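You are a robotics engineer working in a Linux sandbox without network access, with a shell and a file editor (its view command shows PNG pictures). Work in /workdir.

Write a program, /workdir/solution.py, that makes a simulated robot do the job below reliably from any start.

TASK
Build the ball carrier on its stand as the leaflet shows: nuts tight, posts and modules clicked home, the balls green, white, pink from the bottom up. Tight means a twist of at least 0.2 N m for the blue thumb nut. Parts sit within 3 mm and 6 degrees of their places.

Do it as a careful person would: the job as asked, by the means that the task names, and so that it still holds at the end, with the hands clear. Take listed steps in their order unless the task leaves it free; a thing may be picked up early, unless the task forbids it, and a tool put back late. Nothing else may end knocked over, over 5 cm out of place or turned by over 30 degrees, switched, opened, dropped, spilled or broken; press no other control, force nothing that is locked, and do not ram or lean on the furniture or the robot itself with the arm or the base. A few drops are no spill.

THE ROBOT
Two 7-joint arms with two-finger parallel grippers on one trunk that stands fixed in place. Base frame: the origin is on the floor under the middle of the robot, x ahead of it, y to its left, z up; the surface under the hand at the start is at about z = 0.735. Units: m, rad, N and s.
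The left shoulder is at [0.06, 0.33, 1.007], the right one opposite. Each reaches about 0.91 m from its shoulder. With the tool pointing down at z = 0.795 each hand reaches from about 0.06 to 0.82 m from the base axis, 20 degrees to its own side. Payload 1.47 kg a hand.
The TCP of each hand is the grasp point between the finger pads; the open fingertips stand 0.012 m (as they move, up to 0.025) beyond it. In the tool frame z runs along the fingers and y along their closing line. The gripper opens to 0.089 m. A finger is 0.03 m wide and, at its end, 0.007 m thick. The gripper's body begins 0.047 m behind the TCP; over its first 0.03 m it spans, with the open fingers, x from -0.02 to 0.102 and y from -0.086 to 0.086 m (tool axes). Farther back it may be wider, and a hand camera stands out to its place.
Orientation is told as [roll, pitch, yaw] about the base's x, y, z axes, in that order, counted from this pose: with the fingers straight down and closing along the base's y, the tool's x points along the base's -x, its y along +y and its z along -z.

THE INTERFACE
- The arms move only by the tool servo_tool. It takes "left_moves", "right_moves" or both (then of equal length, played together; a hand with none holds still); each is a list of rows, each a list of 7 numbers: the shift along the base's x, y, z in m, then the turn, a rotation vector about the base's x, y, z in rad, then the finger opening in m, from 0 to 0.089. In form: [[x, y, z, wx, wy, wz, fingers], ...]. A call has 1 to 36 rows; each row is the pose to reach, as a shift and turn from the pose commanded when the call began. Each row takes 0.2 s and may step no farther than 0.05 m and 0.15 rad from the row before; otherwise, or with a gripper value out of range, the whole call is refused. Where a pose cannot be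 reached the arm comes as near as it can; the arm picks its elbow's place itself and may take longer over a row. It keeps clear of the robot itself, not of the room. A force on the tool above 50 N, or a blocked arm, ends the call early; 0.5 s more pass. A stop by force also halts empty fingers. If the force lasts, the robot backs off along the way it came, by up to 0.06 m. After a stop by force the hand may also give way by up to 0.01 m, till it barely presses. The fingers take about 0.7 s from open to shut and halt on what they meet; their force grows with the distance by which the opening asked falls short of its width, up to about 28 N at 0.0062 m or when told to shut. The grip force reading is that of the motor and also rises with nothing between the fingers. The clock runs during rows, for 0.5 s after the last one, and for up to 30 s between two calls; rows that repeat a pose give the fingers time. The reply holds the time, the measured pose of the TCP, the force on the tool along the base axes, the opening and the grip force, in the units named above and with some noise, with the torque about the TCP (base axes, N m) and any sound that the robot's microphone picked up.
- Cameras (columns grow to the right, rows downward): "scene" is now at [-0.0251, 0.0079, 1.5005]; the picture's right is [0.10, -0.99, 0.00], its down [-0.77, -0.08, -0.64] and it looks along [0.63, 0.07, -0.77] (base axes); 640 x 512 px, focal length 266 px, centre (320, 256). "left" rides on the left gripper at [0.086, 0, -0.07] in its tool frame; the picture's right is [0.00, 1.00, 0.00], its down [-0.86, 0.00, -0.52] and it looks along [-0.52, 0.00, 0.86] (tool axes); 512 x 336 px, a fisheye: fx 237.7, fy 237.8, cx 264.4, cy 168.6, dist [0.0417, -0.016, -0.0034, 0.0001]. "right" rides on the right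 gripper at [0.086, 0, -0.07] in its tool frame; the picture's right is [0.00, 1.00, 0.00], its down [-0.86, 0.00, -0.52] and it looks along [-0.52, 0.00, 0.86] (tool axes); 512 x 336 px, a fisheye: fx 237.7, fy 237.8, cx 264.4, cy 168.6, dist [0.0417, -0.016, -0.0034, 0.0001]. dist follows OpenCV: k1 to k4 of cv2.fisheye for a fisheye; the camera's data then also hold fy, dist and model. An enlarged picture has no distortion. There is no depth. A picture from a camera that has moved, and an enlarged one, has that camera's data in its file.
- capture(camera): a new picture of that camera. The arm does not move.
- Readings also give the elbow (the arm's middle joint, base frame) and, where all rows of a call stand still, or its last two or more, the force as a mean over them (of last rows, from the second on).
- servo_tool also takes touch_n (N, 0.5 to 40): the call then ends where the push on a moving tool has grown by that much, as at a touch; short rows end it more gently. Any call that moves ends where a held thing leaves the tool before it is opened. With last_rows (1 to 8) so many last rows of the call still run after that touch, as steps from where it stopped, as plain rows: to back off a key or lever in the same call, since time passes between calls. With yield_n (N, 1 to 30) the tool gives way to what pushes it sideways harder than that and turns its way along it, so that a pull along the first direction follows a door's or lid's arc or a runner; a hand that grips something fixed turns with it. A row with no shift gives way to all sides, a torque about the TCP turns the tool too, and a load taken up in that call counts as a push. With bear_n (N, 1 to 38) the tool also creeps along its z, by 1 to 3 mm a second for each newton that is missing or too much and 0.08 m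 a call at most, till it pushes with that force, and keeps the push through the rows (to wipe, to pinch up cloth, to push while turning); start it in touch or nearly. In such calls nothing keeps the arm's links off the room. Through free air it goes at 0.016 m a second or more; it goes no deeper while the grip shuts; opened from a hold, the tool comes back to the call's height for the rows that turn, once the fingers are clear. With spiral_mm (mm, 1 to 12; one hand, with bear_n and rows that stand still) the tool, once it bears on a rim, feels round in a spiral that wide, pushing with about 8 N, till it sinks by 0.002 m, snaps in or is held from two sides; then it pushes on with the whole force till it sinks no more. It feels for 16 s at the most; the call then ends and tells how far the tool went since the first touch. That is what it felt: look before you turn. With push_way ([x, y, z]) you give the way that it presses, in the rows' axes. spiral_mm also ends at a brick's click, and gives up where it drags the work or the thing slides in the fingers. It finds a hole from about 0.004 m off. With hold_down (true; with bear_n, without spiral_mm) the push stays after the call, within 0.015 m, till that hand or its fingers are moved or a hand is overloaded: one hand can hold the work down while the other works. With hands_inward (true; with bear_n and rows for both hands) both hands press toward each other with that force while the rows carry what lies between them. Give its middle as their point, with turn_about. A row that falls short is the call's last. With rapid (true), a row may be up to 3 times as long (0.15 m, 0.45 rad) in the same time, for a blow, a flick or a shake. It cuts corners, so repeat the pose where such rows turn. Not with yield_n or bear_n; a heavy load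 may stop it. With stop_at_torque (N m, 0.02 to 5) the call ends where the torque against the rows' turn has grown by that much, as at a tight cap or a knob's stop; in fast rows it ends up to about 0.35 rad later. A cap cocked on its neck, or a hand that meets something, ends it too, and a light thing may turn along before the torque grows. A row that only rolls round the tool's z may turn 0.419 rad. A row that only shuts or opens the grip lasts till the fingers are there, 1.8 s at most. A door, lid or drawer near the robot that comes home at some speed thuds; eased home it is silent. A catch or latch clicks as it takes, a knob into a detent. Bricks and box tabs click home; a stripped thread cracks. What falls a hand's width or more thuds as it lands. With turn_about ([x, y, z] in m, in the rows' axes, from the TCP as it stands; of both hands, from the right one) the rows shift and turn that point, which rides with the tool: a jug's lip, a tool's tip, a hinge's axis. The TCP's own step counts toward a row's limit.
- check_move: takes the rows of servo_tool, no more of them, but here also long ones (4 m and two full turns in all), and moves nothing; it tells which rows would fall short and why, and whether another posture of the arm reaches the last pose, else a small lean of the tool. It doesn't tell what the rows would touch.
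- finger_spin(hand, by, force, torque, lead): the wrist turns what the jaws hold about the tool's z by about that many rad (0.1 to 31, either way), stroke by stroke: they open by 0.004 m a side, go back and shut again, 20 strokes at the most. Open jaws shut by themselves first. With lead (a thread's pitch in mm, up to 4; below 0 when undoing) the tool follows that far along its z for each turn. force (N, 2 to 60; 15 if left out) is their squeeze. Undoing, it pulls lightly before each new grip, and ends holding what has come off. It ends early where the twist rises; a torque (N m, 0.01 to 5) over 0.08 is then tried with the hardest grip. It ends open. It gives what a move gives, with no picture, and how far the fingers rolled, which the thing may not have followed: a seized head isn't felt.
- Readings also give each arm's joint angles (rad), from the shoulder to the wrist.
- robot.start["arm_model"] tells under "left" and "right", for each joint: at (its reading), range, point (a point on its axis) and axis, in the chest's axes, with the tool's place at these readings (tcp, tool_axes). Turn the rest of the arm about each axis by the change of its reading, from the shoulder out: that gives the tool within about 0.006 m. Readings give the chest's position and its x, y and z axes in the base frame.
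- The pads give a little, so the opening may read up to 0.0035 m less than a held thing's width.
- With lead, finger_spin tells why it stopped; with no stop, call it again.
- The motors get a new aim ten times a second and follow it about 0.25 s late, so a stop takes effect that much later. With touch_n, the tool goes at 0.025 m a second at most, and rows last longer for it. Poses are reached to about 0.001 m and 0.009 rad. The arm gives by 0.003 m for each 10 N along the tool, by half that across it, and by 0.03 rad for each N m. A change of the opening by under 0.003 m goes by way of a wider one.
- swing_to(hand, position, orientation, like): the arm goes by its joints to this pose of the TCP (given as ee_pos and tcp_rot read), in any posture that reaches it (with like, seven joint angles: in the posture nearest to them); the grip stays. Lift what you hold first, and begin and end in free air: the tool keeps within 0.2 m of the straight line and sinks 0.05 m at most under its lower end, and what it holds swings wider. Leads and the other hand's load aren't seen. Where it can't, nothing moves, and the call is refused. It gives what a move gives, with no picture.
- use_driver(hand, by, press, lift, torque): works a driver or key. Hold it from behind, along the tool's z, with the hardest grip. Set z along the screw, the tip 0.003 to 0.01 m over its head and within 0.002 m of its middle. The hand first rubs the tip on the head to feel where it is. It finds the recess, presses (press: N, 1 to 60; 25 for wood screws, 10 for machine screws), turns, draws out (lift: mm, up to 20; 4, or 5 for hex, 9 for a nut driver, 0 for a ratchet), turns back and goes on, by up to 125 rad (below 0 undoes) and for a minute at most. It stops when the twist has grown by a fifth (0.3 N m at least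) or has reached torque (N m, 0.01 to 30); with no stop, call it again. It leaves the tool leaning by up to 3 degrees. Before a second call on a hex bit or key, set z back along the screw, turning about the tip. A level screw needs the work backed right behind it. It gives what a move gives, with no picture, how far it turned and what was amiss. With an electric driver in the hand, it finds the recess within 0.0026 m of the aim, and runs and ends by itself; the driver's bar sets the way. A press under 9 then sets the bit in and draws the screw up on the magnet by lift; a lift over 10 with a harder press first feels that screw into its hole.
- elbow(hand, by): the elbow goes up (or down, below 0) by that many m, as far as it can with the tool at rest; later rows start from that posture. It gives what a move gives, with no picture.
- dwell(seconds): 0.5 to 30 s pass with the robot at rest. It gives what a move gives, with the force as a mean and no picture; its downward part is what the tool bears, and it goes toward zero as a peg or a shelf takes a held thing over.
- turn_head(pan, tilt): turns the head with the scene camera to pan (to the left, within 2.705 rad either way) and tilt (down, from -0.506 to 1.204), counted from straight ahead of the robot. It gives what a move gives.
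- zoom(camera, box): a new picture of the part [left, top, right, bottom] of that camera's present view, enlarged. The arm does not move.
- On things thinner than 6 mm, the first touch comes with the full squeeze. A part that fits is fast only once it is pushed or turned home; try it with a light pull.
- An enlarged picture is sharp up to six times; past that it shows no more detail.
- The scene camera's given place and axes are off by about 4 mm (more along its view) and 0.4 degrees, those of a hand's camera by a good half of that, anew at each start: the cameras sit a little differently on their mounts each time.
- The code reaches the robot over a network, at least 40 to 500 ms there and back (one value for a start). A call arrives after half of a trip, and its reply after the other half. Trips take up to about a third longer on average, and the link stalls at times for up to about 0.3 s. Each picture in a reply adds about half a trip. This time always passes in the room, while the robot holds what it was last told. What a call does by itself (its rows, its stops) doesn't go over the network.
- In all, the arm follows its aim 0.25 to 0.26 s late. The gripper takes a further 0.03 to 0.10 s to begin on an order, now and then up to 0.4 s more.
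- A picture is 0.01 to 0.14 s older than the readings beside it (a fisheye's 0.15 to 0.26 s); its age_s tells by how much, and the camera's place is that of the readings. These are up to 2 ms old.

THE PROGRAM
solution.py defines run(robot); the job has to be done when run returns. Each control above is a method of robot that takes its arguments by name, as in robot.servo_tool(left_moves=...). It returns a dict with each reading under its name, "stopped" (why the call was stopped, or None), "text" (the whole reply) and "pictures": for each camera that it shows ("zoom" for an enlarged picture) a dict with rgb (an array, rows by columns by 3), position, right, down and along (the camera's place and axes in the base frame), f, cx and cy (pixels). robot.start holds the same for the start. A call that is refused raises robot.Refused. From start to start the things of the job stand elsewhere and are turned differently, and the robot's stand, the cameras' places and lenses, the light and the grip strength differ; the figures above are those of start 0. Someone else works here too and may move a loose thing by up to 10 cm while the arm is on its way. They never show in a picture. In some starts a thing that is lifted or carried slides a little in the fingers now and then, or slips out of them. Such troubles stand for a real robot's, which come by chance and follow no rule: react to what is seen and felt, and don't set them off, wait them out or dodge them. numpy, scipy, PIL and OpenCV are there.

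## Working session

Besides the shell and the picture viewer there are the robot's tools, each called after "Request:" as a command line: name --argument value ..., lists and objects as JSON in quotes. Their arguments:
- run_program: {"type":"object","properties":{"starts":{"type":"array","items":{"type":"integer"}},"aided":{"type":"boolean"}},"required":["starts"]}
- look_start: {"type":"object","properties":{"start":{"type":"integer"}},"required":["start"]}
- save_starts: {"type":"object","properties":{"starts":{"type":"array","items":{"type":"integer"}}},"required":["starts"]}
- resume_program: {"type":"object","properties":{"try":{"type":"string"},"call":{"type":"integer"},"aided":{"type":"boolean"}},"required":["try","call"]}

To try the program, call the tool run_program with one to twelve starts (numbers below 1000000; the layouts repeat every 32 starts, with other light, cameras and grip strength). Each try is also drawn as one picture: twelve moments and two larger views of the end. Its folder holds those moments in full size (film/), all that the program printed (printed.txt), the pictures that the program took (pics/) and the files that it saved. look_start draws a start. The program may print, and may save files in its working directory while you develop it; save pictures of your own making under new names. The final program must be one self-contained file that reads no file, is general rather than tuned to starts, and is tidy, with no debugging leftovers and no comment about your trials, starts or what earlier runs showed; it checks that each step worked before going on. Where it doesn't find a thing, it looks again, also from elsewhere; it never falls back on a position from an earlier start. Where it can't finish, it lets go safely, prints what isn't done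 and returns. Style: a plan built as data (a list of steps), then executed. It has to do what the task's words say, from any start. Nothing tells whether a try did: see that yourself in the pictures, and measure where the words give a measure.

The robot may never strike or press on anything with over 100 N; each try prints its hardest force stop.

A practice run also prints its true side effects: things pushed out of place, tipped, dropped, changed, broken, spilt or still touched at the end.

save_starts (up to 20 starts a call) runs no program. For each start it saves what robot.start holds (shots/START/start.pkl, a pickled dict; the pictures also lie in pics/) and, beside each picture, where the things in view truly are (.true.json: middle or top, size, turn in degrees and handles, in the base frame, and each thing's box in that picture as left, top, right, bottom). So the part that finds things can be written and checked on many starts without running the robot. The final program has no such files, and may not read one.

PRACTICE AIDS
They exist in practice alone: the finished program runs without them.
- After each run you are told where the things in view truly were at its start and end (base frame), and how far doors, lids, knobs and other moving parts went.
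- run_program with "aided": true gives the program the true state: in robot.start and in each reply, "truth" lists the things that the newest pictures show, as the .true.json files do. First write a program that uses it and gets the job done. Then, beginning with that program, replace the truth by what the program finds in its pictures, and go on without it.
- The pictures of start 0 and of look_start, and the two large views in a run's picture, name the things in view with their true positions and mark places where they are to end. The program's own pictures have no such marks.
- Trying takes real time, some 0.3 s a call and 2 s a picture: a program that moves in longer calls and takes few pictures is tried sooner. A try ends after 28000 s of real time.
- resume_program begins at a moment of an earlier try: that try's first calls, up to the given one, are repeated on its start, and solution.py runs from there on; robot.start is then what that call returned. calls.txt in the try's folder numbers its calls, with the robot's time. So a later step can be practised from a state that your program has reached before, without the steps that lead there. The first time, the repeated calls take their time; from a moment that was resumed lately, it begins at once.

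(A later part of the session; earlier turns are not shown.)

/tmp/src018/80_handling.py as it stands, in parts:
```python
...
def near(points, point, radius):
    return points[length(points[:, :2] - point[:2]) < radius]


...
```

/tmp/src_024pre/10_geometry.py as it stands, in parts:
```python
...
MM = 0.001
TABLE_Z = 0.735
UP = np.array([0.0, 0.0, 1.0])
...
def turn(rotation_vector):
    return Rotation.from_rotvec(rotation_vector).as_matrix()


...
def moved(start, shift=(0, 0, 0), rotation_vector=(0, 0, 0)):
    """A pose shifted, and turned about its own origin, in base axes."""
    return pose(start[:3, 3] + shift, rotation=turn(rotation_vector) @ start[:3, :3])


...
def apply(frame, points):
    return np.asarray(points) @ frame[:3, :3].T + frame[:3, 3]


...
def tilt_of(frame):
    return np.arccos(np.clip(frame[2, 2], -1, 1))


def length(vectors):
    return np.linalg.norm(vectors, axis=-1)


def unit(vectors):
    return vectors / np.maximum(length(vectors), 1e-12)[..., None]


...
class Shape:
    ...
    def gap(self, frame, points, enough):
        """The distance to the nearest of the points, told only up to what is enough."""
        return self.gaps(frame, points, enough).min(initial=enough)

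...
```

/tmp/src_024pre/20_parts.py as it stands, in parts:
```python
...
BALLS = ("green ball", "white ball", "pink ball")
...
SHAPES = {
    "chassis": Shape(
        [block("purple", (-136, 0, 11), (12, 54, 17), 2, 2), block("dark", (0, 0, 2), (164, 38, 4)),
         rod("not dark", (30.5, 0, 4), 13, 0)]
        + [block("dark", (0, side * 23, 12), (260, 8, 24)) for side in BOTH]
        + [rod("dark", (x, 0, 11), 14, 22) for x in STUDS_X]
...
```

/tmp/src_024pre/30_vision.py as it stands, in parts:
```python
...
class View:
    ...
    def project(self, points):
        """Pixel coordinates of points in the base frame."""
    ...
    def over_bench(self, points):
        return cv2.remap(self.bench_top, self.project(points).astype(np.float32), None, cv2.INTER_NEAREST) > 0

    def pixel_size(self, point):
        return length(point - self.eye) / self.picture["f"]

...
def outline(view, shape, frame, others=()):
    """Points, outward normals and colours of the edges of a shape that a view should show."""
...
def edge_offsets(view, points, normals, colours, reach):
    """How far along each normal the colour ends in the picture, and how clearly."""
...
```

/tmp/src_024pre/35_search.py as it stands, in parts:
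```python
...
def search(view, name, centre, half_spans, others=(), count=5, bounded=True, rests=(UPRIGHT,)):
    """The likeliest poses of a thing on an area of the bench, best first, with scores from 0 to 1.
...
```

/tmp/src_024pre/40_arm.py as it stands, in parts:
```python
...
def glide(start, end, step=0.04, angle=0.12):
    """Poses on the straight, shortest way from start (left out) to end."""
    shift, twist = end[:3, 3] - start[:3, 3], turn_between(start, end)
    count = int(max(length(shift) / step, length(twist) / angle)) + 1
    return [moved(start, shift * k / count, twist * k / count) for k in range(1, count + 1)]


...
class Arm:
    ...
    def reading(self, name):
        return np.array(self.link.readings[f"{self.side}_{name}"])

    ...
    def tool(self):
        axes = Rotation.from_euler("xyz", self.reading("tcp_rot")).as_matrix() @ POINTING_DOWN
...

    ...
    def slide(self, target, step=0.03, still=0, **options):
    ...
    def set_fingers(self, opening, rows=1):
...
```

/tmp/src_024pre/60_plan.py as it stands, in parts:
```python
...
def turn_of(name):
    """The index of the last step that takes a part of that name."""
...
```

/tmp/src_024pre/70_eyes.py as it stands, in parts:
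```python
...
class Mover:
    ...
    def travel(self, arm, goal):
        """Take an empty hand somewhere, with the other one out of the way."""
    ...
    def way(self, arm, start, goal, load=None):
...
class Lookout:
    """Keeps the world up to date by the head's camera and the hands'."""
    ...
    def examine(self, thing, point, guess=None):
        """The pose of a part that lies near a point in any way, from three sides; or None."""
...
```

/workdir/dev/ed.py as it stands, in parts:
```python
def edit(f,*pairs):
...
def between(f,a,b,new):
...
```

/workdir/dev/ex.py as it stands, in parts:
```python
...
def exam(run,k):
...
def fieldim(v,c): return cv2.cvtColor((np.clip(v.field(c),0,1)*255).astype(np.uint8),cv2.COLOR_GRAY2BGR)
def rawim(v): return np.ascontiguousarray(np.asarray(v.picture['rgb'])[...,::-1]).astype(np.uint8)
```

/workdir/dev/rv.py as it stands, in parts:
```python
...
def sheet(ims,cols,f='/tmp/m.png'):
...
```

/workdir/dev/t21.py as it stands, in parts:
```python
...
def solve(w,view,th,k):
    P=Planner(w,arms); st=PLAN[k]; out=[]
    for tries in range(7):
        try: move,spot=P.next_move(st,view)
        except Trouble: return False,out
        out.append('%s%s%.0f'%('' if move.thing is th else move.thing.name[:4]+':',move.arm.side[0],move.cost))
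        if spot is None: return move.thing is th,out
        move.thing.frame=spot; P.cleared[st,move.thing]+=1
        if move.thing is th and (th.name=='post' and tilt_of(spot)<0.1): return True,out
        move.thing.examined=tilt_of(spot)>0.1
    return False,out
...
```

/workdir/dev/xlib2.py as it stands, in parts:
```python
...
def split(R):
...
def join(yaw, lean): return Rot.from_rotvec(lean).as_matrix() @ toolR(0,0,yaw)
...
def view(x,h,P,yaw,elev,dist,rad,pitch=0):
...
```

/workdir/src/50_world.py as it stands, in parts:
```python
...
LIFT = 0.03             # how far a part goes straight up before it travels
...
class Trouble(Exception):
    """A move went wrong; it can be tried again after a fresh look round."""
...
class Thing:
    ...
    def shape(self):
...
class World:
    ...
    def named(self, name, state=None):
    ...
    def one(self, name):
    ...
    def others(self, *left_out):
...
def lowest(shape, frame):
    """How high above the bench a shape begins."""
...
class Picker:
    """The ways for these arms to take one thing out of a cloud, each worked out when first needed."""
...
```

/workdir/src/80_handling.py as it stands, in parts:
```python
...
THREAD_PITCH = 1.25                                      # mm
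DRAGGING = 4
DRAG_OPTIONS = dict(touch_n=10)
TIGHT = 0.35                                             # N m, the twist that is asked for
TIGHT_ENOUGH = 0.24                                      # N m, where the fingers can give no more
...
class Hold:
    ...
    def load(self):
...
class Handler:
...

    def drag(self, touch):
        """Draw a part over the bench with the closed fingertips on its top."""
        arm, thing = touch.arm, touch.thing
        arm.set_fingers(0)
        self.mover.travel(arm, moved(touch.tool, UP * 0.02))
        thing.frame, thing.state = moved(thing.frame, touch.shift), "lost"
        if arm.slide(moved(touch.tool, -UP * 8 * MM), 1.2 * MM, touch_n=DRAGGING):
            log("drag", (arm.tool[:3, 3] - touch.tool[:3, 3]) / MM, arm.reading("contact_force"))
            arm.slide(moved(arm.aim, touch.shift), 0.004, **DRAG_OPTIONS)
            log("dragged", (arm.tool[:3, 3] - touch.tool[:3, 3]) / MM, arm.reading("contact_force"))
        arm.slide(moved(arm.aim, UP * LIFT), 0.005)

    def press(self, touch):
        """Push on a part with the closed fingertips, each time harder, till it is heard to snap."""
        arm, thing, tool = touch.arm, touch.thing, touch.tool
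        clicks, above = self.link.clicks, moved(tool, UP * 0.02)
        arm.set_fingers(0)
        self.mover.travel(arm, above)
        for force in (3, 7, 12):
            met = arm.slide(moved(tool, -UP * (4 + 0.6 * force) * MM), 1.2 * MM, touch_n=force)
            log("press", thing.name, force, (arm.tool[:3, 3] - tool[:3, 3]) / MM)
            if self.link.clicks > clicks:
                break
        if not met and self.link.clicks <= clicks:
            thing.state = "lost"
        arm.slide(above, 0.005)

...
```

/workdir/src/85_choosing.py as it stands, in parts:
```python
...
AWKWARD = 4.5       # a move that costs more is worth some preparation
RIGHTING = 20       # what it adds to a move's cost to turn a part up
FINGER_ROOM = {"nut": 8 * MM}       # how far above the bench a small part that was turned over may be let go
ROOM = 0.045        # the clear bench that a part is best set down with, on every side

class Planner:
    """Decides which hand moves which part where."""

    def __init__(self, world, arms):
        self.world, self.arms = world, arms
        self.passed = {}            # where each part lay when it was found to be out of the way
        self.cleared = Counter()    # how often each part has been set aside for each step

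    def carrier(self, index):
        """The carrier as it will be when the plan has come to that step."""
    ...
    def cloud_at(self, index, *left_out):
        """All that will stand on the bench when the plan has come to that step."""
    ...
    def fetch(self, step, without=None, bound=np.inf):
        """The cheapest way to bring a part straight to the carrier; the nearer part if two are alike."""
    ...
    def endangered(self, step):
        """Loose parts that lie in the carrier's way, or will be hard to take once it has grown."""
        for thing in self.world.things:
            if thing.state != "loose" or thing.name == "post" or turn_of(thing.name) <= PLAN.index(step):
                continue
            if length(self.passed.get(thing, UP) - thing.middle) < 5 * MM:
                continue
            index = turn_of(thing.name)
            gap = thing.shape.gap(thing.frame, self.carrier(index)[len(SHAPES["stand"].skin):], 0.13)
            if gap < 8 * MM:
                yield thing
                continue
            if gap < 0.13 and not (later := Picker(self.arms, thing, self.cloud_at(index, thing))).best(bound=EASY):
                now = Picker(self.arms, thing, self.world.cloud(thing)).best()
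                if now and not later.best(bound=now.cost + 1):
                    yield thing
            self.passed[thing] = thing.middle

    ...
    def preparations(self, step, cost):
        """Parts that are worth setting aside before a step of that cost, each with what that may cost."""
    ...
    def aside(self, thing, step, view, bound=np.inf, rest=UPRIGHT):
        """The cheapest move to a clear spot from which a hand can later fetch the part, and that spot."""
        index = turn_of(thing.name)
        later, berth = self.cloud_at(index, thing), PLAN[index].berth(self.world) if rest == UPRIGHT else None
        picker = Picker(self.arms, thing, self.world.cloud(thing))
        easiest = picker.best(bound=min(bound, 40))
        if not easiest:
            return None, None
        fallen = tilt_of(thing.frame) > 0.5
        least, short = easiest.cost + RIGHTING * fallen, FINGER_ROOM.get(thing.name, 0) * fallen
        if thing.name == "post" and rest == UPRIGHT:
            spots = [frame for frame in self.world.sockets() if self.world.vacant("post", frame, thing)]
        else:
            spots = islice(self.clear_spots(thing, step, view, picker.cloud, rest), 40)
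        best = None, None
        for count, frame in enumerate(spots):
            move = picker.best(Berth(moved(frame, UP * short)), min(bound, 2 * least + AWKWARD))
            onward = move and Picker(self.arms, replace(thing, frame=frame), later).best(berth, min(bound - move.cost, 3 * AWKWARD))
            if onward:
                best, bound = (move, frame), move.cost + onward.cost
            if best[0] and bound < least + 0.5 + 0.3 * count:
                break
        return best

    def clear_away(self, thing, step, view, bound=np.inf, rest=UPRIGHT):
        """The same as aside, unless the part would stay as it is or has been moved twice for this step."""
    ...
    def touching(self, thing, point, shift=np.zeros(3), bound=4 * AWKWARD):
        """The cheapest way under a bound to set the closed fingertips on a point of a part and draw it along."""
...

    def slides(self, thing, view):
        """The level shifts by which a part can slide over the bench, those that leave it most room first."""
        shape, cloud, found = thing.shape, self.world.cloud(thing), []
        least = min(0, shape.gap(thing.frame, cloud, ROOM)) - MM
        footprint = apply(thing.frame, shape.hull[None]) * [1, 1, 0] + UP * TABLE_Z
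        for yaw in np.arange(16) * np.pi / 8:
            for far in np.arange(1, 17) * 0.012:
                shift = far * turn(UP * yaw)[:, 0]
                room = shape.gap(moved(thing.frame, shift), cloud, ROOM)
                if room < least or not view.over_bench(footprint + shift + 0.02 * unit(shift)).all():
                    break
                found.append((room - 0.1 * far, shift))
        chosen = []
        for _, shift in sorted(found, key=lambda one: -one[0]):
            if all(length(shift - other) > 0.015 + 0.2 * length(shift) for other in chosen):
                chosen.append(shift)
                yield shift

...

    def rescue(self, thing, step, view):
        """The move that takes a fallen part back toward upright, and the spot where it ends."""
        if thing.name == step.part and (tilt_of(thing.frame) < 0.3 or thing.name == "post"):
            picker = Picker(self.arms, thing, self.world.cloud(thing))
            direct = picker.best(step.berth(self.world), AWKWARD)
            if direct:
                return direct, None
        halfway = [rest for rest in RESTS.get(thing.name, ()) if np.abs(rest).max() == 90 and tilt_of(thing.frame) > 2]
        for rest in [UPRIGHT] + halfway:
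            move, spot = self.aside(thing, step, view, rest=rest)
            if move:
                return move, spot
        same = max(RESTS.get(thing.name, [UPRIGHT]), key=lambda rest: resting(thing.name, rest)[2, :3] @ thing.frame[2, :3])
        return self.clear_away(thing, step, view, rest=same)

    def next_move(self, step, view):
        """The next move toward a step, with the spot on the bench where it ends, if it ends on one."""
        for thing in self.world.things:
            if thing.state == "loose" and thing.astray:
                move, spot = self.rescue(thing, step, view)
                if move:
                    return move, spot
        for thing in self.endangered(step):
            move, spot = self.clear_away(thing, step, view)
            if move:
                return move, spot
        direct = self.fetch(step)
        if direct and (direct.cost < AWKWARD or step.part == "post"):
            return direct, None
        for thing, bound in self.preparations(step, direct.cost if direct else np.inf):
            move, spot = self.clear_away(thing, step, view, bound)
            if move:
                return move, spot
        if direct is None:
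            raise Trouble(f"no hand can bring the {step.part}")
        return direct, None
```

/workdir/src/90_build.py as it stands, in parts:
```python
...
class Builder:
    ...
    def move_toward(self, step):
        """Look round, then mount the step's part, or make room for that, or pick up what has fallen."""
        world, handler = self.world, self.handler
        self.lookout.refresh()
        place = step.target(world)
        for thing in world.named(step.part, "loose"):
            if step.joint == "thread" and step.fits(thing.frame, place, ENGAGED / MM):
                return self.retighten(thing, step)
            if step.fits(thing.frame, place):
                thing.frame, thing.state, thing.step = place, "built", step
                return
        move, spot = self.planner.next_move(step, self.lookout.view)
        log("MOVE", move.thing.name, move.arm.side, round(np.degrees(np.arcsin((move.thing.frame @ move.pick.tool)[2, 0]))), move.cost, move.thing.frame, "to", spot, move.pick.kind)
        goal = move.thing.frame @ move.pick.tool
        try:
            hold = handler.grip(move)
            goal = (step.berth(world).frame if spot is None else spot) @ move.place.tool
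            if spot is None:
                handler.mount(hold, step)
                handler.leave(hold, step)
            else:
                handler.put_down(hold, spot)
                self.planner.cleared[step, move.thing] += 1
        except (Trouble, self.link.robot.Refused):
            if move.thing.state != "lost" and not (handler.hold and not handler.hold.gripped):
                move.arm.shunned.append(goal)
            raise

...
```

```bash
cd /workdir; cat dev/exs.py dev/ex.py; python dev/exs.py 025_start4:4 025_start4:12 025_start4:14; sed -n 48,57p runs/025_start4/log.txt | sed 's/np.float64//g' | cut -c1-250
```

```text
# exs.py run:k ... -> montage of the three views of each examination
exec(open('/workdir/dev/ex.py').read())
ims=[]
for a in sys.argv[1:]:
    run,k=a.split(':'); name,point,w,views=exam(run,int(k))
    row=[cv2.resize((255*(rawim(v)/255.)**0.8).astype(np.uint8),None,fx=360/max(v.rgb.shape[:2]),fy=360/max(v.rgb.shape[:2]),interpolation=cv2.INTER_AREA) for v in views]
    for i in row: cv2.putText(i,a[-8:],(3,14),0,0.5,(0,255,255),1)
    ims+=row+[np.zeros((9,9,3),np.uint8)]*(3-len(row))
sheet(ims,3)
exec(open('/workdir/dev/dl.py').read())
def exam(run,k):
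    d=pickle.load(open('/workdir/runs/%s/exam%03d.pkl'%(run,k),'rb')); w=World(); w.things+=[Thing(*t) for t in d['world']]
    return d['name'],d['point'],w,[mkview(s) for s in d['views']]
def crop(v,point,r,im,size=330):
    c=v.project(point); h=int(r/v.pixel_size(point)); s=im.shape[0]/v.rgb.shape[0]
    return cv2.resize(cv2.getRectSubPix(im,(int(2*h*s),int(2*h*s)),tuple(map(float,c*s))),(size,size),interpolation=cv2.INTER_AREA)
def fieldim(v,c): return cv2.cvtColor((np.clip(v.field(c),0,1)*255).astype(np.uint8),cv2.COLOR_GRAY2BGR)
def rawim(v): return np.ascontiguousarray(np.asarray(v.picture['rgb'])[...,::-1]).astype(np.uint8)
267 t782 inspect post 0.97 [684.7 -209.1 12.9 y90.0 t-0.3,0.1] [683.7 -208.7 15.0 y90.0]
270 t788 closed 12.00 12.00 (26.50) (0.02 0.12 0.62) elbow (-28.15 -25.97 -5.12)
274 t800 review [424.1 107.4 38.4 y-43.8 t-42.8,100.1] kept 0.25 [424.7 105.2 40.3 y-148.2 t-50.9,-92.1] slid 0.57 [424.7 106.8 40.6 y-69.2 t-21.2,116.2] 12.00
276 t805 above [424.8 106.7 20.9 y55.2 t-86.8,27.2] [423.7 107.8 7.8 y90.0 t-90.0,0.0]
277 t808    > servo_tool stopped in row 12 (left hand): TOUCH
277 t808 lowered 1.92 [424.5 108.0 9.6 y29.1 t-80.6,47.4] (-0.30 0.30 0.80) (-0.04 0.03 0.01)
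294 t849 examine post (423.99 166.82 750.00) 3 0.46 [423.7 284.3 6.4 y-98.1 t81.5,-5.6] exam012
308 t904 examine post (422.90 210.04 770.63) 3 0.43 [422.8 284.1 4.1 y-90.0 t81.7,0.7] exam013
317 t943 examine post (790.53 154.05 742.80) 3 0.64 [792.9 80.0 8.7 y-0.4 t-79.4,52.2] exam014
317 t943 found post [792.9 80.0 8.7 y90.8 t1.9,-127.8] True
```

View /tmp/m.png

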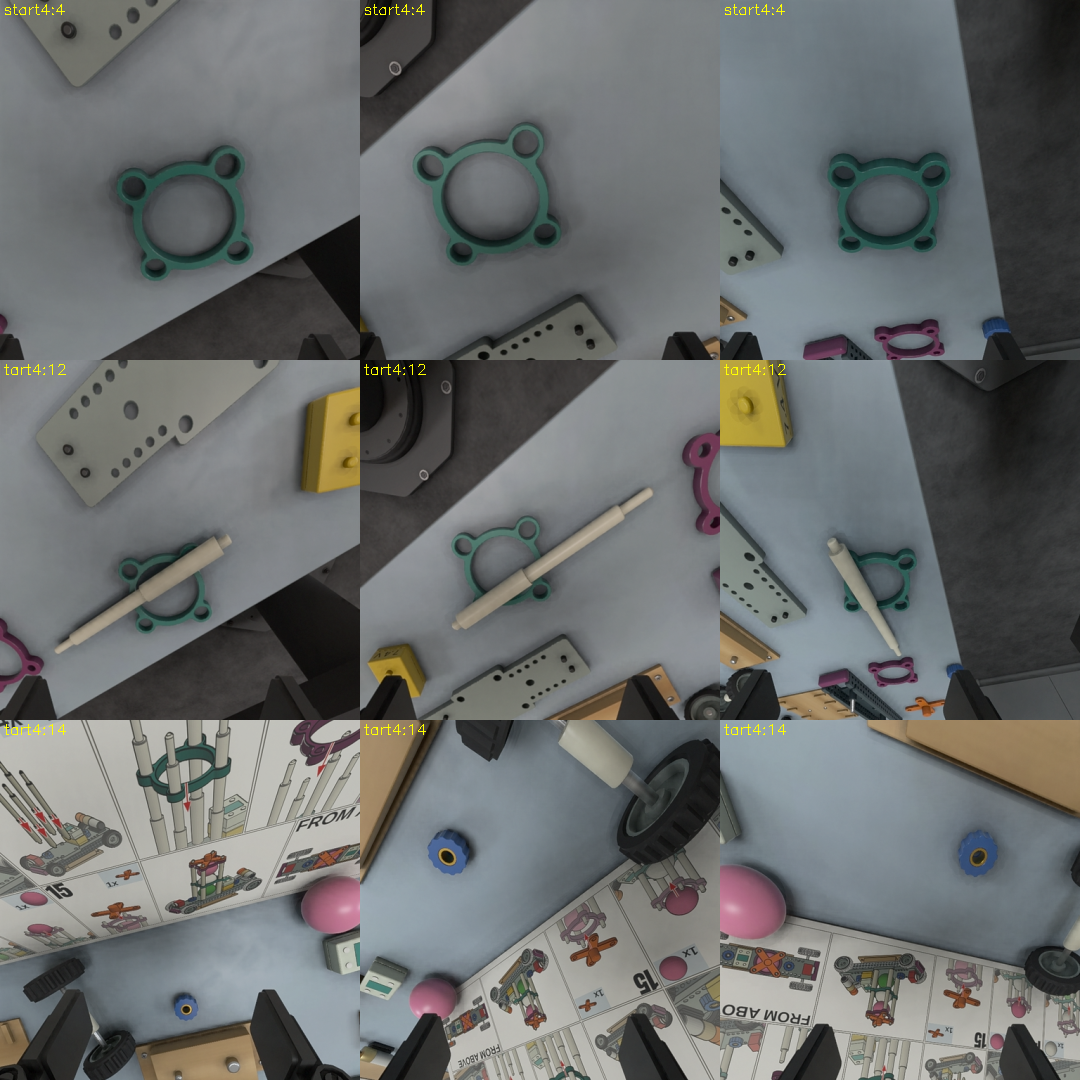

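```bash
cd /workdir; ls runs/*/exam*.pkl | cut -d/ -f2 | cut -d_ -f1 | sort | uniq -c; sed -n 150,255p src/30_vision.py; cat dev/dl.py | head -40
```

```text
     39 020
      4 022
    161 023
     14 025
    return points[keep], normals[keep], colours[keep]


def edge_offsets(view, points, normals, colours, reach):
    """How far along each normal the colour ends in the picture, and how clearly."""
    step = max(0.7 * view.pixel_size(points.mean(0)), 0.1 * MM)
    count = int(reach / step) + 2
    gap = max(2, int(round(0.35 * MM / step)))
    offsets = np.arange(-count - gap, count + gap + 1) * step
    values = view.sample(colours, points[:, None] + offsets[:, None] * normals[:, None])
    drops = sum(values[:, gap - k:-gap - k] - np.roll(values, -k, 1)[:, gap:-gap]
                for k in range(1, gap + 1)) / gap
    offsets = offsets[gap:-gap]
    best = np.argmax(drops * (1 - 0.4 * (offsets / offsets[-1]) ** 2), axis=1)
    inner = np.clip(best, 1, len(offsets) - 2)
    before, peak, after = (drops[np.arange(len(points)), inner + k] for k in (-1, 0, 1))
    shift = np.clip((before - after) / np.minimum(2 * (before - 2 * peak + after), -1e-6), -1, 1)
    return offsets[inner] + shift * step, np.clip((peak - 0.06) / 0.12, 0, 1) * (best == inner)


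def robust_step(jacobian, offsets, weights, scale, spread_of, away):
    """Least squares that ignores outliers, with each unknown held to its prior by spread_of."""
    prior = np.diag((0.3 * MM / np.asarray(spread_of)) ** 2)
    step = np.zeros(len(prior))
    for widen in (3, 2, 1.4, 1, 1):
        trust = weights * np.clip(1 - ((offsets - jacobian @ step) / (scale * widen)) ** 2, 0, 1) ** 2
        step = np.linalg.solve(jacobian.T @ (trust[:, None] * jacobian) + prior,
                               jacobian.T @ (trust * offsets) - prior @ away)
    return step


LYING = (1, 1, 1e-5, 1e-5, 1e-5, 1)      # how freely a fit may shift and turn a thing


def fit(views, shape, start, freedom=LYING, others=(), reaches=(3, 2, 1.2, 1.2), axes=np.eye(3)):
    """Refine a pose against the views' edges. Gives it with the share of edges that agree.

    freedom holds the spread allowed along and about the given axes.
    """
    frame, away = start, np.zeros(6)
    for reach in reaches:
        rows, offsets, weights, tolerance = [], [], [], 0.5 * MM
        for view in views:
            points, normals, colours = outline(view, shape, frame, others)
            if len(points):
                found, clear = edge_offsets(view, points, normals, colours, reach * MM)
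                rows.append(np.hstack([normals @ axes, np.cross(points - frame[:3, 3], normals) @ axes]))
                offsets.append(found)
                weights.append(clear)
                tolerance = max(tolerance, view.pixel_size(frame[:3, 3]))
        if sum(map(len, rows)) < 12:
            return start, 0.0
        rows, offsets, weights = map(np.concatenate, (rows, offsets, weights))
        step = robust_step(rows, offsets, weights, max(reach * MM / 2, tolerance), freedom, away)
        frame, away = moved(frame, axes @ step[:3], axes @ step[3:]), away + step
    return frame, float(np.mean(weights * (np.abs(offsets - rows @ step) < tolerance)))


def contrast(view, shape, frame, shifts, others, grain):
    """For each shift of a shape, how well its edges part its colours from the rest, from 0 to 1."""
    points, normals, colours = outline(view, shape, frame, others)
    few = np.flatnonzero(colours != "shade")[::len(points) // 160 + 1]
    if len(few) < 12:
        return np.zeros(len(shifts))
    blur = round(0.6 * grain / view.pixel_size(frame[:3, 3]) * 2) / 2
    points, normals, colours = points[few, None] + shifts, normals[few, None], colours[few]
    drops = view.sample(colours, points - grain * normals, blur) - view.sample(colours, points + grain * normals, blur)
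    return np.clip(drops, -0.2, 0.5).mean(0) * 2


def match(view, shape, guess, shift, yaws=(0.0,), others=()):
    """The best pose among level shifts and yaws round a guess."""
    grain = max(shift / 9, 1.3 * view.pixel_size(guess[:3, 3]))
    line = np.arange(-np.ceil(shift / grain), np.ceil(shift / grain) + 1) * grain
    shifts = np.stack(np.meshgrid(line, line, [0.0]), -1).reshape(-1, 3)
    frames = [turned(guess, shape.middle, UP * yaw) for yaw in yaws]
    scores = np.array([contrast(view, shape, frame, shifts, others, grain) for frame in frames])
    row, column = np.unravel_index(scores.argmax(), scores.shape)
    return moved(frames[row], shifts[column]) if scores.max() > 0 else guess


def calibrate(views, shape, start, others=()):
    """The error of a camera's mount, from views of one level thing from several sides."""
    mount, frame, away = np.eye(4), start, np.zeros(9)
    spread_of = [1, 1, 1] + [5 * MM] * 3 + [0.01] * 3
    own = [fit([view], shape, match(view, shape, start, 9 * MM, np.radians([-2, 0, 2]), others),
               (1, 1, 3 * MM, 1e-5, 1e-5, 1), others)[0] for view in views]
    for stage in range(5):
        rows, offsets, weights = [], [], []
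        for view, own_frame in zip(views, own):
            seen_at = own_frame if stage == 0 else frame
            points, normals, colours = outline(view, shape, seen_at, others)
            found, clear = edge_offsets(view, points, normals, colours, 1.2 * MM)
            modelled = apply(frame @ inverse(seen_at), points)
            axes = view.frame[:3, :3]
            rows.append(np.hstack([normals[:, :2], np.cross(points - frame[:3, 3], normals)[:, 2:],
                                   -normals @ axes, -np.cross(points - view.eye, normals) @ axes]))
            offsets.append(found + dot(points - modelled, normals))
            weights.append(clear)
        rows, offsets, weights = map(np.concatenate, (rows, offsets, weights))
        step = robust_step(rows, offsets, weights, (6 if stage == 0 else 0.6) * MM, spread_of, away)
        frame, away = moved(frame, [*step[:2], 0], UP * step[2]), away + step
        mount = mount @ pose(step[3:6], rotation=turn(step[6:]))
        for view in views:
            view.remount(mount)
    return mount, frame, float(np.mean(weights * (np.abs(offsets - rows @ step) < 0.5 * MM)))
exec(open('/workdir/dev/rv.py').read())
def drops(run='019'):
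    for f in sorted(glob.glob('/workdir/runs/%s_*/drops.pkl'%run)):
        for i,r in enumerate(pickle.load(open(f,'rb'))):
            name=r['name']; key={'green ball':'green','white ball':'white','pink ball':'pink','headlamp':'lamp'}.get(name,name)
            c=sorted([t for t in r['truth'] if key in t['name']],key=lambda t:length(np.array(t['centre'])[:2]-r['at'][:2]))
            r['true']=c[0] if c else None; r['id']='%s.%d'%(f.split('start')[1][:2],i); yield r
def mkview(s):
    v=View(s['picture'],s['mount'],s['bench'])
    if s['tool'] is not None: v.jaws=[(jaws_shape(89),s['tool']),(PALM,s['tool'])]
    return v
import time
def log(*a): pass
```

```bash
cd /workdir; cat > dev/bench_ex.py <<'EOF'
# bench_ex.py TAG part nparts [filter] : rerun the recogniser on all saved examinations -> /tmp/ex_TAG_part.pkl
exec(open('/workdir/dev/ex.py').read())
class FakeMover:
    arms=[]
def rerun(run,k):
    name,point,w,views=exam(run,k)
    c=[t for t in w.named(name) if t.state=='lost'] or sorted(w.named(name),key=lambda t:length(t.middle-point))
    th=c[0]; L=Lookout(None,w,FakeMover()); it=iter(views); L.peek=lambda *a,**k: next(it,None)
    R={}
    global log,keep
    def log(*a): R['share'],R['raw']=a[4],a[5]
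    keep=lambda *a:0
    R['frame']=L.examine(th,point); return R,th,w,views
if __name__=='__main__':
    tag,part,n=sys.argv[1],int(sys.argv[2]),int(sys.argv[3]); out={}
    for f in sorted(glob.glob('/workdir/runs/*/exam*.pkl'))[part::n]:
        run,k=f.split('/')[-2],int(f[-7:-4]); t0=time.time()
        if len(sys.argv)>4 and not re.search(sys.argv[4],pickle.load(open(f,'rb'))['name']): continue
        R,th,w,views=rerun(run,k); R.update(name=th.name,secs=time.time()-t0); out[run,k]=R
        pickle.dump(out,open('/tmp/ex_%s_%d.pkl'%(tag,part),'wb'))
EOF
cat dev/rv.py | head -30; (OMP_NUM_THREADS=1 nohup python dev/bench_ex.py a 0 2 >/tmp/b0.log 2>&1 &) ; (OMP_NUM_THREADS=1 nohup python dev/bench_ex.py a 1 2 >/tmp/b1.log 2>&1 &); sleep 45; cat /tmp/b0.log; ls -la /tmp/ex_a*
```

```text
exec(open('/workdir/dev/common.py').read())
from geo import load
from pic import picmap
import re
def fr(s):
    p=s.replace('y','').replace('t','').replace(',',' ').split(); v=list(map(float,p))
    f=pose([v[0]*MM,v[1]*MM,0.735+v[2]*MM],np.radians(v[3]))
    return moved(f,rotation_vector=np.radians([v[4],v[5],0])) if len(v)>4 else f
def records(run,kinds=('review',)):
    R=f'/workdir/runs/{run}/'; pm=picmap(run); M={}; out=[]; B={s:View(load(R+f'pics/000_{s}.png')).bench for s in ('left','right')}
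    tools={}
    for l in open(R+'arms.txt'):
        m=re.match(r'(\d+) \w+ ([lr]) (\[.*?\]) (\[.*?\]) q.* w (\S+)',l)
        if m: tools[int(m.group(1))]=(pose(eval(m.group(3)),rotation=Rotation.from_euler('xyz',eval(m.group(4))).as_matrix()@POINTING_DOWN),float(m.group(5)))
    for l in open(R+'log.txt'):
        w=l.split()
        if w[2]=='calibrated':
            a=[list(map(float,x.split())) for x in re.findall(r'\(([^)]*)\)',l)]; M[w[3]]=pose(np.array(a[0])*MM,rotation=turn(np.radians(a[1])))
        if w[2]=='MOVE': m=re.search(r'MOVE (.*) (left|right)',l); name,side=m.groups()
        if w[2] in kinds:
            n=int(w[0]); v=View(load(pm[n]),M[side],B[side]); tool,width=tools[max(k for k in tools if k<n)]
            v.jaws=[(jaws_shape(round(width/MM)),tool)]
            out.append(dict(n=n,kind=w[2],name=name,view=v,tool=tool,frames=[fr(s) for s in re.findall(r'\[([^]]*)\]',l)],run=run,line=l))
    return out
def sheet(ims,cols,f='/tmp/m.png'):
    H=max(i.shape[0] for i in ims); W=max(i.shape[1] for i in ims); M=np.zeros((-(-len(ims)//cols)*H,cols*W,3),np.uint8)
    for k,i in enumerate(ims): M[k//cols*H:k//cols*H+i.shape[0],k%cols*W:k%cols*W+i.shape[1]]=i
    cv2.imwrite(f,M)
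-rw-r--r-- 1 agent agent 2620 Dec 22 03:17 /tmp/ex_a_0.pkl
-rw-r--r-- 1 agent agent 3321 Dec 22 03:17 /tmp/ex_a_1.pkl
```

```bash
cd /workdir; cat > /tmp/d4.py <<'EOF'
exec(open('/workdir/dev/bench_ex.py').read().split('\nif __name__')[0])
def overlay(v,shape,frame,others,size=400,field=None):
    p,n,c=outline(v,shape,frame,others); im=fieldim(v,field) if field else rawim(v); 
    cen=v.project(apply(frame,shape.middle)); h=1.3*shape.radius/v.pixel_size(apply(frame,shape.middle)); s=size/(2*h)
    im=cv2.warpAffine(im,np.float32([[s,0,size/2-s*(cen[0]-0.5)],[0,s,size/2-s*(cen[1]-0.5)]]),(size,size),flags=cv2.INTER_CUBIC)
    if len(p):
        off,cl=edge_offsets(v,p,n,c,1.2*MM)
        for q,o,k in zip(v.project(p),off,cl):
            cv2.circle(im,tuple(map(int,(q-cen)*s+size/2)),1,(0,255,0) if k>0.5 and abs(o)<0.5*MM else (0,0,255) if k<=0.5 else (0,255,255),-1)
    return im
if __name__=='__main__':
  ims=[]
  for a in sys.argv[1:]:
    run,k=a.split(':'); R,th,w,views=rerun(run,int(k)); print(R['share'],[round(v.pixel_size(th.middle)/MM,2) for v in views])
    ims+=[overlay(v,th.shape,R['raw'],w.others(th)) for v in views]+[overlay(v,th.shape,R['raw'],w.others(th),field=str(th.shape.solid_colours[-1])) for v in views]
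  sheet(ims,3)
EOF
python /tmp/d4.py 025_start4:4
```

```text
0.49605807662010193 [np.float64(0.43), np.float64(0.41), np.float64(0.49)]
```

View /tmp/m.png

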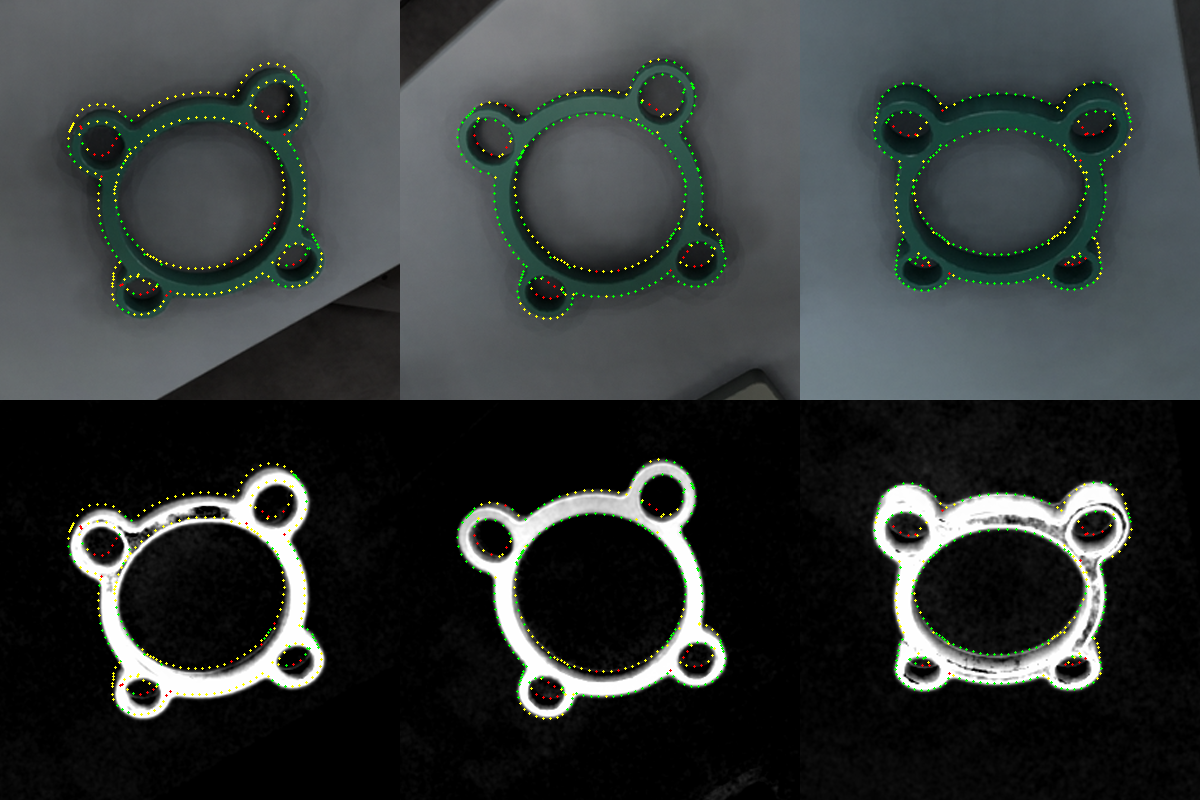

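```bash
cd /workdir; cat > /tmp/e3.py <<'EOF'
exec(open('/workdir/dev/ed.py').read())
edit('80_handling.py',('''DRAGGING = 4
DRAG_OPTIONS = dict(touch_n=10)
''',''))
between('80_handling.py','    def drag(self, touch):','    def press(self, touch):','''    def drag(self, touch):
        """Draw a part along with the closed fingertips on its top, for as long as they stay up there."""
        arm, thing = touch.arm, touch.thing
        arm.set_fingers(0)
        self.mover.travel(arm, moved(touch.tool, UP * 0.02))
        thing.state = "lost"
        if arm.slide(moved(touch.tool, -UP * 8 * MM), 1.2 * MM, touch_n=3):
            start = arm.aim
            for station in glide(start, moved(start, touch.shift), 0.02):
                if arm.slide(station, 0.004, bear_n=5, push_way=[0, 0, -1]) or arm.tool[2, 3] < start[2, 3] - 4 * MM:
                    break
            thing.frame = moved(thing.frame, (arm.tool - start)[:3, 3] * [1, 1, 0])
            log("dragged", touch.shift / MM, (arm.tool[:3, 3] - start[:3, 3]) / MM, arm.reading("contact_force"))
        arm.slide(moved(arm.aim, UP * LIFT), 0.005)

''')
between('85_choosing.py','    def slides(self, thing, view):','    def rescue(self, thing, step, view):','''    def slides(self, thing, view, later):
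        """The level shifts by which a part can slide along, first those that leave it most room from a cloud."""
        shape, cloud, found = thing.shape, self.world.cloud(thing), []
        least = min(0, shape.gap(thing.frame, cloud, ROOM)) - MM
        footprint = apply(thing.frame, shape.hull[None]) * [1, 1, 0] + UP * TABLE_Z
        for yaw in np.arange(16) * np.pi / 8:
            for far in np.arange(1, 17) * 0.012:
                shift = far * turn(UP * yaw)[:, 0]
                if (shape.gap(moved(thing.frame, shift), cloud, 0) < least
                        or not view.over_bench(footprint + shift + 0.02 * unit(shift)).all()):
                    break
                found.append((shape.gap(moved(thing.frame, shift), later, ROOM) - 0.1 * far, shift))
        chosen = []
        for _, shift in sorted(found, key=lambda one: -one[0]):
            if all(length(shift - other) > 0.015 + 0.2 * length(shift) for other in chosen):
                chosen.append(shift)
                yield shift

    def dragging(self, thing, step, view):
        """The best way to draw a part out into the open, unless it has been moved often for this step; or None."""
        if self.cleared[step, thing] >= 4 or thing.name in BALLS:
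            return None
        best, bound, later, points = None, np.inf, self.cloud_at(turn_of(thing.name), thing), tops_of(thing)
        for rank, shift in enumerate(islice(self.slides(thing, view, later), 12)):
            onward = Picker(self.arms, replace(thing, frame=moved(thing.frame, shift)), later).best(bound=min(bound, HOPELESS))
            for point in points:
                cost = (onward.cost if onward else HOPELESS) + 0.3 * rank + 30 * length(point - points[0])
                touch = cost < bound and self.touching(thing, point, shift, min(bound - cost, 4 * AWKWARD))
                if touch:
                    best, bound = touch, cost + touch.cost
        return best

''')
edit('85_choosing.py',('''class Planner:
''','''def tops_of(thing):
    """Points on which a fingertip can rest on a part: the one nearest to its middle, and others all over it."""
    skin = thing.skin
    heights = np.array([skin[close, 2].max() for close in cKDTree(skin[:, :2]).query_ball_point(skin[:, :2], 0.017)])
    tops = skin[skin[:, 2] > heights - 1.5 * MM]
    points = [tops[length(tops - thing.middle).argmin()]]
    for _ in range(5):
        points.append(tops[length(tops[:, None] - points).min(1).argmax()])
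    return [near(tops, point, 0.012).mean(0) for point in points]


class Planner:
'''),('''RIGHTING = 20 ''','''HOPELESS = 40       # a part that costs more to take is not tried
RIGHTING = 20 '''),('min(bound, 40))','min(bound, HOPELESS))'))
between('85_choosing.py','    def next_move(self, step, view):',None,'''    def next_move(self, step, view):
        """The next move or drag toward a step, with the spot on the bench where a move ends, if it ends on one."""
        for thing in self.world.things:
            if thing.state == "loose" and thing.astray:
                move, spot = self.rescue(thing, step, view)
                if move := move or self.dragging(thing, step, view):
                    return move, spot
        for thing, blocking in self.endangered(step):
            move, spot = self.clear_away(thing, step, view)
            if move := move or blocking and self.dragging(thing, step, view):
                return move, spot
        direct = self.fetch(step)
        if direct and (direct.cost < AWKWARD or step.part == "post"):
            return direct, None
        for thing, bound in self.preparations(step, direct.cost if direct else np.inf):
            move, spot = self.clear_away(thing, step, view, bound)
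            if move:
                return move, spot
        for thing in self.world.named(step.part, "loose"):
            if move := direct or self.dragging(thing, step, view):
                return move, None
        raise Trouble(f"no hand can bring the {step.part}")
''')
edit('85_choosing.py',('''            if gap < 8 * MM:
                yield thing
''','''            if gap < 8 * MM:
                yield thing, True
'''),('''                    yield thing
            self.passed''','''                    yield thing, False
            self.passed'''),('"""Loose parts that lie in the carrier\'s way, or will be hard to take once it has grown."""','"""Loose parts that will be hard to take once the carrier has grown, and whether each lies in its very way."""'))
edit('90_build.py',('''        log("MOVE",''','''        if isinstance(move, Touch):
            log("DRAG", move.thing.name, move.arm.side, move.cost, move.thing.frame, move.tool, move.shift / MM)
            self.planner.cleared[step, move.thing] += 1
            return handler.drag(move)
        log("MOVE",'''))
s=open('/workdir/dev/t21.py').read()
s=s.replace("""        out.append('%s%s%.0f'""","""        if isinstance(move,Touch):
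            out.append('drag%.0f/%.0f'%(length(move.shift)/MM,move.cost)); move.thing.frame=moved(move.thing.frame,move.shift); P.cleared[st,move.thing]+=1; continue
        out.append('%s%s%.0f'""").replace('range(7)','range(9)').replace("out[:3]","out[:4]")
open('/workdir/dev/t21.py','w').write(s)
EOF
python /tmp/e3.py; sleep 500; python - <<'EOF'
import pickle
print([len(pickle.load(open('/tmp/ex_a_%d.pkl'%i,'rb'))) for i in (0,1)])
EOF
cat /tmp/b0.log /tmp/b1.log | tail
```

```text
[85, 86]
```

```bash
cd /workdir; cat > dev/stat_ex.py <<'EOF'
exec(open('/workdir/dev/ex.py').read())
def results(tag):
    out={}
    for f in glob.glob('/tmp/ex_%s_*.pkl'%tag): out.update(pickle.load(open(f,'rb')))
    return dict(sorted(out.items()))
def measures(views,shape,frame,others):
    good=tot=allv=0; per=[]
    for v in views:
        p,n,c=outline(v,shape,frame,others); allv+=len(outline(v,shape,frame)[0])
        if len(p):
            off,cl=edge_offsets(v,p,n,c,2*MM); g=(cl*(np.abs(off)<1.1*MM)).sum(); good+=g; tot+=len(p); per.append(g/len(p))
    return good/max(tot,1),tot/max(allv,1),per
if __name__=='__main__':
    rows=[]
    for (run,k),R in results(sys.argv[1]).items():
        if R['raw'] is None: continue
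        name,point,w,views=exam(run,k); c=[t for t in w.named(name) if t.state=='lost'] or sorted(w.named(name),key=lambda t:length(t.middle-point))
        l,vis,per=measures(views,SHAPES[name],R['raw'],w.others(c[0]))
        rows.append((l,'%s:%d %s s%.2f L%.2f v%.2f t%.0f z%.0f'%(run.replace('_start','_'),k,name[:6],R['share'],l,vis,np.degrees(tilt_of(R['raw'])),lowest(SHAPES[name],R['raw'])/MM),R['share'],vis))
    print(len(rows))
    print(' | '.join(r[1] for r in sorted(rows) if r[0]<0.76 or r[2]<0.56 or r[3]<0.6))
EOF
sleep 120; pgrep -f bench_ex; python dev/stat_ex.py a
```

```text
12067
12069
93
023_46:21 motor s0.91 L0.35 v0.11 t69 z14 | 023_34:21 motor s0.44 L0.46 v0.86 t104 z1 | 023_46:23 motor s0.41 L0.47 v0.32 t109 z28 | 023_46:33 motor s0.44 L0.48 v0.25 t90 z22 | 023_34:1 chassi s0.53 L0.54 v1.00 t3 z0 | 023_46:47 motor s0.53 L0.55 v0.53 t89 z-4 | 023_46:34 motor s0.49 L0.57 v0.92 t60 z-0 | 023_46:2 deck s0.53 L0.59 v1.00 t6 z-4 | 023_46:28 motor s0.55 L0.59 v0.60 t99 z-3 | 023_46:61 post s0.60 L0.62 v0.76 t1 z54 | 023_46:45 motor s0.49 L0.63 v0.32 t101 z8 | 023_34:7 headla s0.59 L0.64 v1.00 t107 z60 | 022_48:1 chassi s0.65 L0.65 v1.00 t1 z0 | 020_18:4 white  s0.50 L0.65 v1.00 t8 z-0 | 022_48:2 chassi s0.64 L0.65 v1.00 t0 z-0 | 020_18:9 white  s0.47 L0.66 v1.00 t0 z-0 | 023_47:4 batter s0.65 L0.67 v1.00 t3 z-1 | 023_38:2 deck s0.64 L0.68 v1.00 t1 z0 | 023_36:1 deck s0.65 L0.68 v1.00 t0 z0 | 023_36:3 chassi s0.68 L0.70 v1.00 t13 z-0 | 020_18:15 white  s0.47 L0.70 v1.00 t0 z-0 | 020_18:13 white  s0.49 L0.70 v1.00 t7 z-0 | 020_18:7 white  s0.50 L0.70 v1.00 t2 z-0 | 020_18:2 white  s0.48 L0.70 v1.00 t9 z-0 | 020_18:11 white  s0.49 L0.71 v1.00 t9 z-1 | 023_46:3 deck s0.74 L0.72 v0.99 t21 z2 | 020_18:5 white  s0.50 L0.73 v1.00 t1 z-0 | 023_46:63 post s0.76 L0.83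 v0.48 t89 z-2
```

```bash
cd /workdir; while pgrep -f bench_ex >/dev/null; do sleep 5; done 2>/dev/null & sleep 150; pgrep -fa bench_ex | head; python - <<'EOF'
exec(open('/workdir/dev/stat_ex.py').read().split('\nif __name__')[0])
R=results('a'); print(len(R))
from itertools import groupby
for run,g in groupby(R.items(),key=lambda x:x[0][0]):
    print(run.replace('_start','_'),' '.join('%d%s%s'%(k,r['name'][:3],'-' if r['raw'] is None else ('+' if r['frame'] is not None else '?')+'%.0f'%(100*r['share'])) for (_,k),r in g if r['raw'] is not None or not run.endswith(('46','18'))))
EOF
```

```text
218
020_15 1nut+76
020_18 1rec+69 2whi?48 4whi?50 5whi?50 7whi?50 9whi?47 11whi?49 13whi?49 15whi?47
020_2 1rec+62 2nut+75 3mot+63 4pin- 5pin- 6pin- 7pin- 8pin- 9pin- 10pin- 11mot+61 12rec+88 13pos+93 14pos+94 15mot+62 16mot- 17mot+75 18mot- 19mot- 20mot+73 21mot+67
020_33 1nut+77
020_41 1pos+75
022_48 1cha+65 2cha+64 3dec+73 4dec+89
023_34 1cha+53 2nut+64 3nut+82 4hea+78 5hea+79 6hea+76 7hea+59 8hea+78 9hea- 10hea- 11hea- 12hea- 13hea- 14hea- 15hea- 16hea- 17hea- 18hea- 19hea- 20hea- 21mot?44 22mot- 23mot- 24mot+63
023_36 1dec+65 2dec+88 3cha+68 4whe+78 5nut+82 6bat+81 7bat+80
023_37 1pur+64 2cro+65 3cro+57
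023_38 1dec+87 2dec+64 3nut+60 4mot+63 5pos+94 6pos+69 7pur+63 8pin- 9pin- 10pin- 11pin- 12pin- 13pin- 14pin- 15pin-
023_40 1dec+88 2dec+85
023_42 1rec+86 2rec+79 3rec+77 4whe+77 5whe+67 6whe- 7whe- 8whe- 9whe- 10whe- 11whe- 12whe- 13whe- 14whe- 15whe- 16whe- 17whe- 18whe- 19whe- 20whe- 21whe- 22whe+69 23whe+79 24dec+79 25dec+86 26dec+90 27dec+91 28dec+87 29rec- 30rec- 31rec+89
023_44 1nut+69 2rec+81 3pos+91 4pin+78
023_46 1nut+78 2dec+53 3dec+74 4dec+76 5dec+92 6dec+92 21mot+91 23mot?41 28mot+55 33mot?44 34mot?49 45mot?49 47mot+53 58bat+79 59pos+69 60pos+92 61pos+60 62pos+83 63pos+76
023_47 1nut+69 2nut+71 3bat+82 4bat+65 5rec+77 6pos+67
023_48 1cro+62
023_50 1whe+78 2whe+91 3tea+65
023_51 1dec+84 2dec+87
025_4 1dec+66 2dec+87 3bat+84 4tea?50 5nut+79 6mot- 7mot- 8mot+69 9cro+64 10hea+64 11rec+80 12pos?46 13pos?43 14pos+64
```

```bash
cd /workdir; cat > /tmp/d5.py <<'EOF'
exec(open('/tmp/d4.py').read().split('\nif __name__')[0])
exec(open('/workdir/dev/stat_ex.py').read().split('\nif __name__')[0].split('\n',1)[1])
RR=results(sys.argv[1]); ims=[]
for a in sys.argv[2:]:
    run,k=a.replace('_','_start').split(':'); k=int(k); R=RR[run,k]; name,point,w,views=exam(run,k)
    th=([t for t in w.named(name) if t.state=='lost'] or sorted(w.named(name),key=lambda t:length(t.middle-point)))[0]
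    row=[overlay(v,th.shape,R['raw'],w.others(th),200) for v in views]; cv2.putText(row[0],a+' %.2f'%R['share'],(3,14),0,0.45,(0,255,255),1)
    ims+=row+[np.zeros((9,9,3),np.uint8)]*(3-len(row))
sheet(ims,6)
EOF
python /tmp/d5.py a 020_18:2 020_18:15 023_34:1 023_34:7 023_34:21 023_46:2 023_46:61 023_46:63 023_37:3 023_38:3 023_46:34 023_46:47
```

```text
(no output)
```

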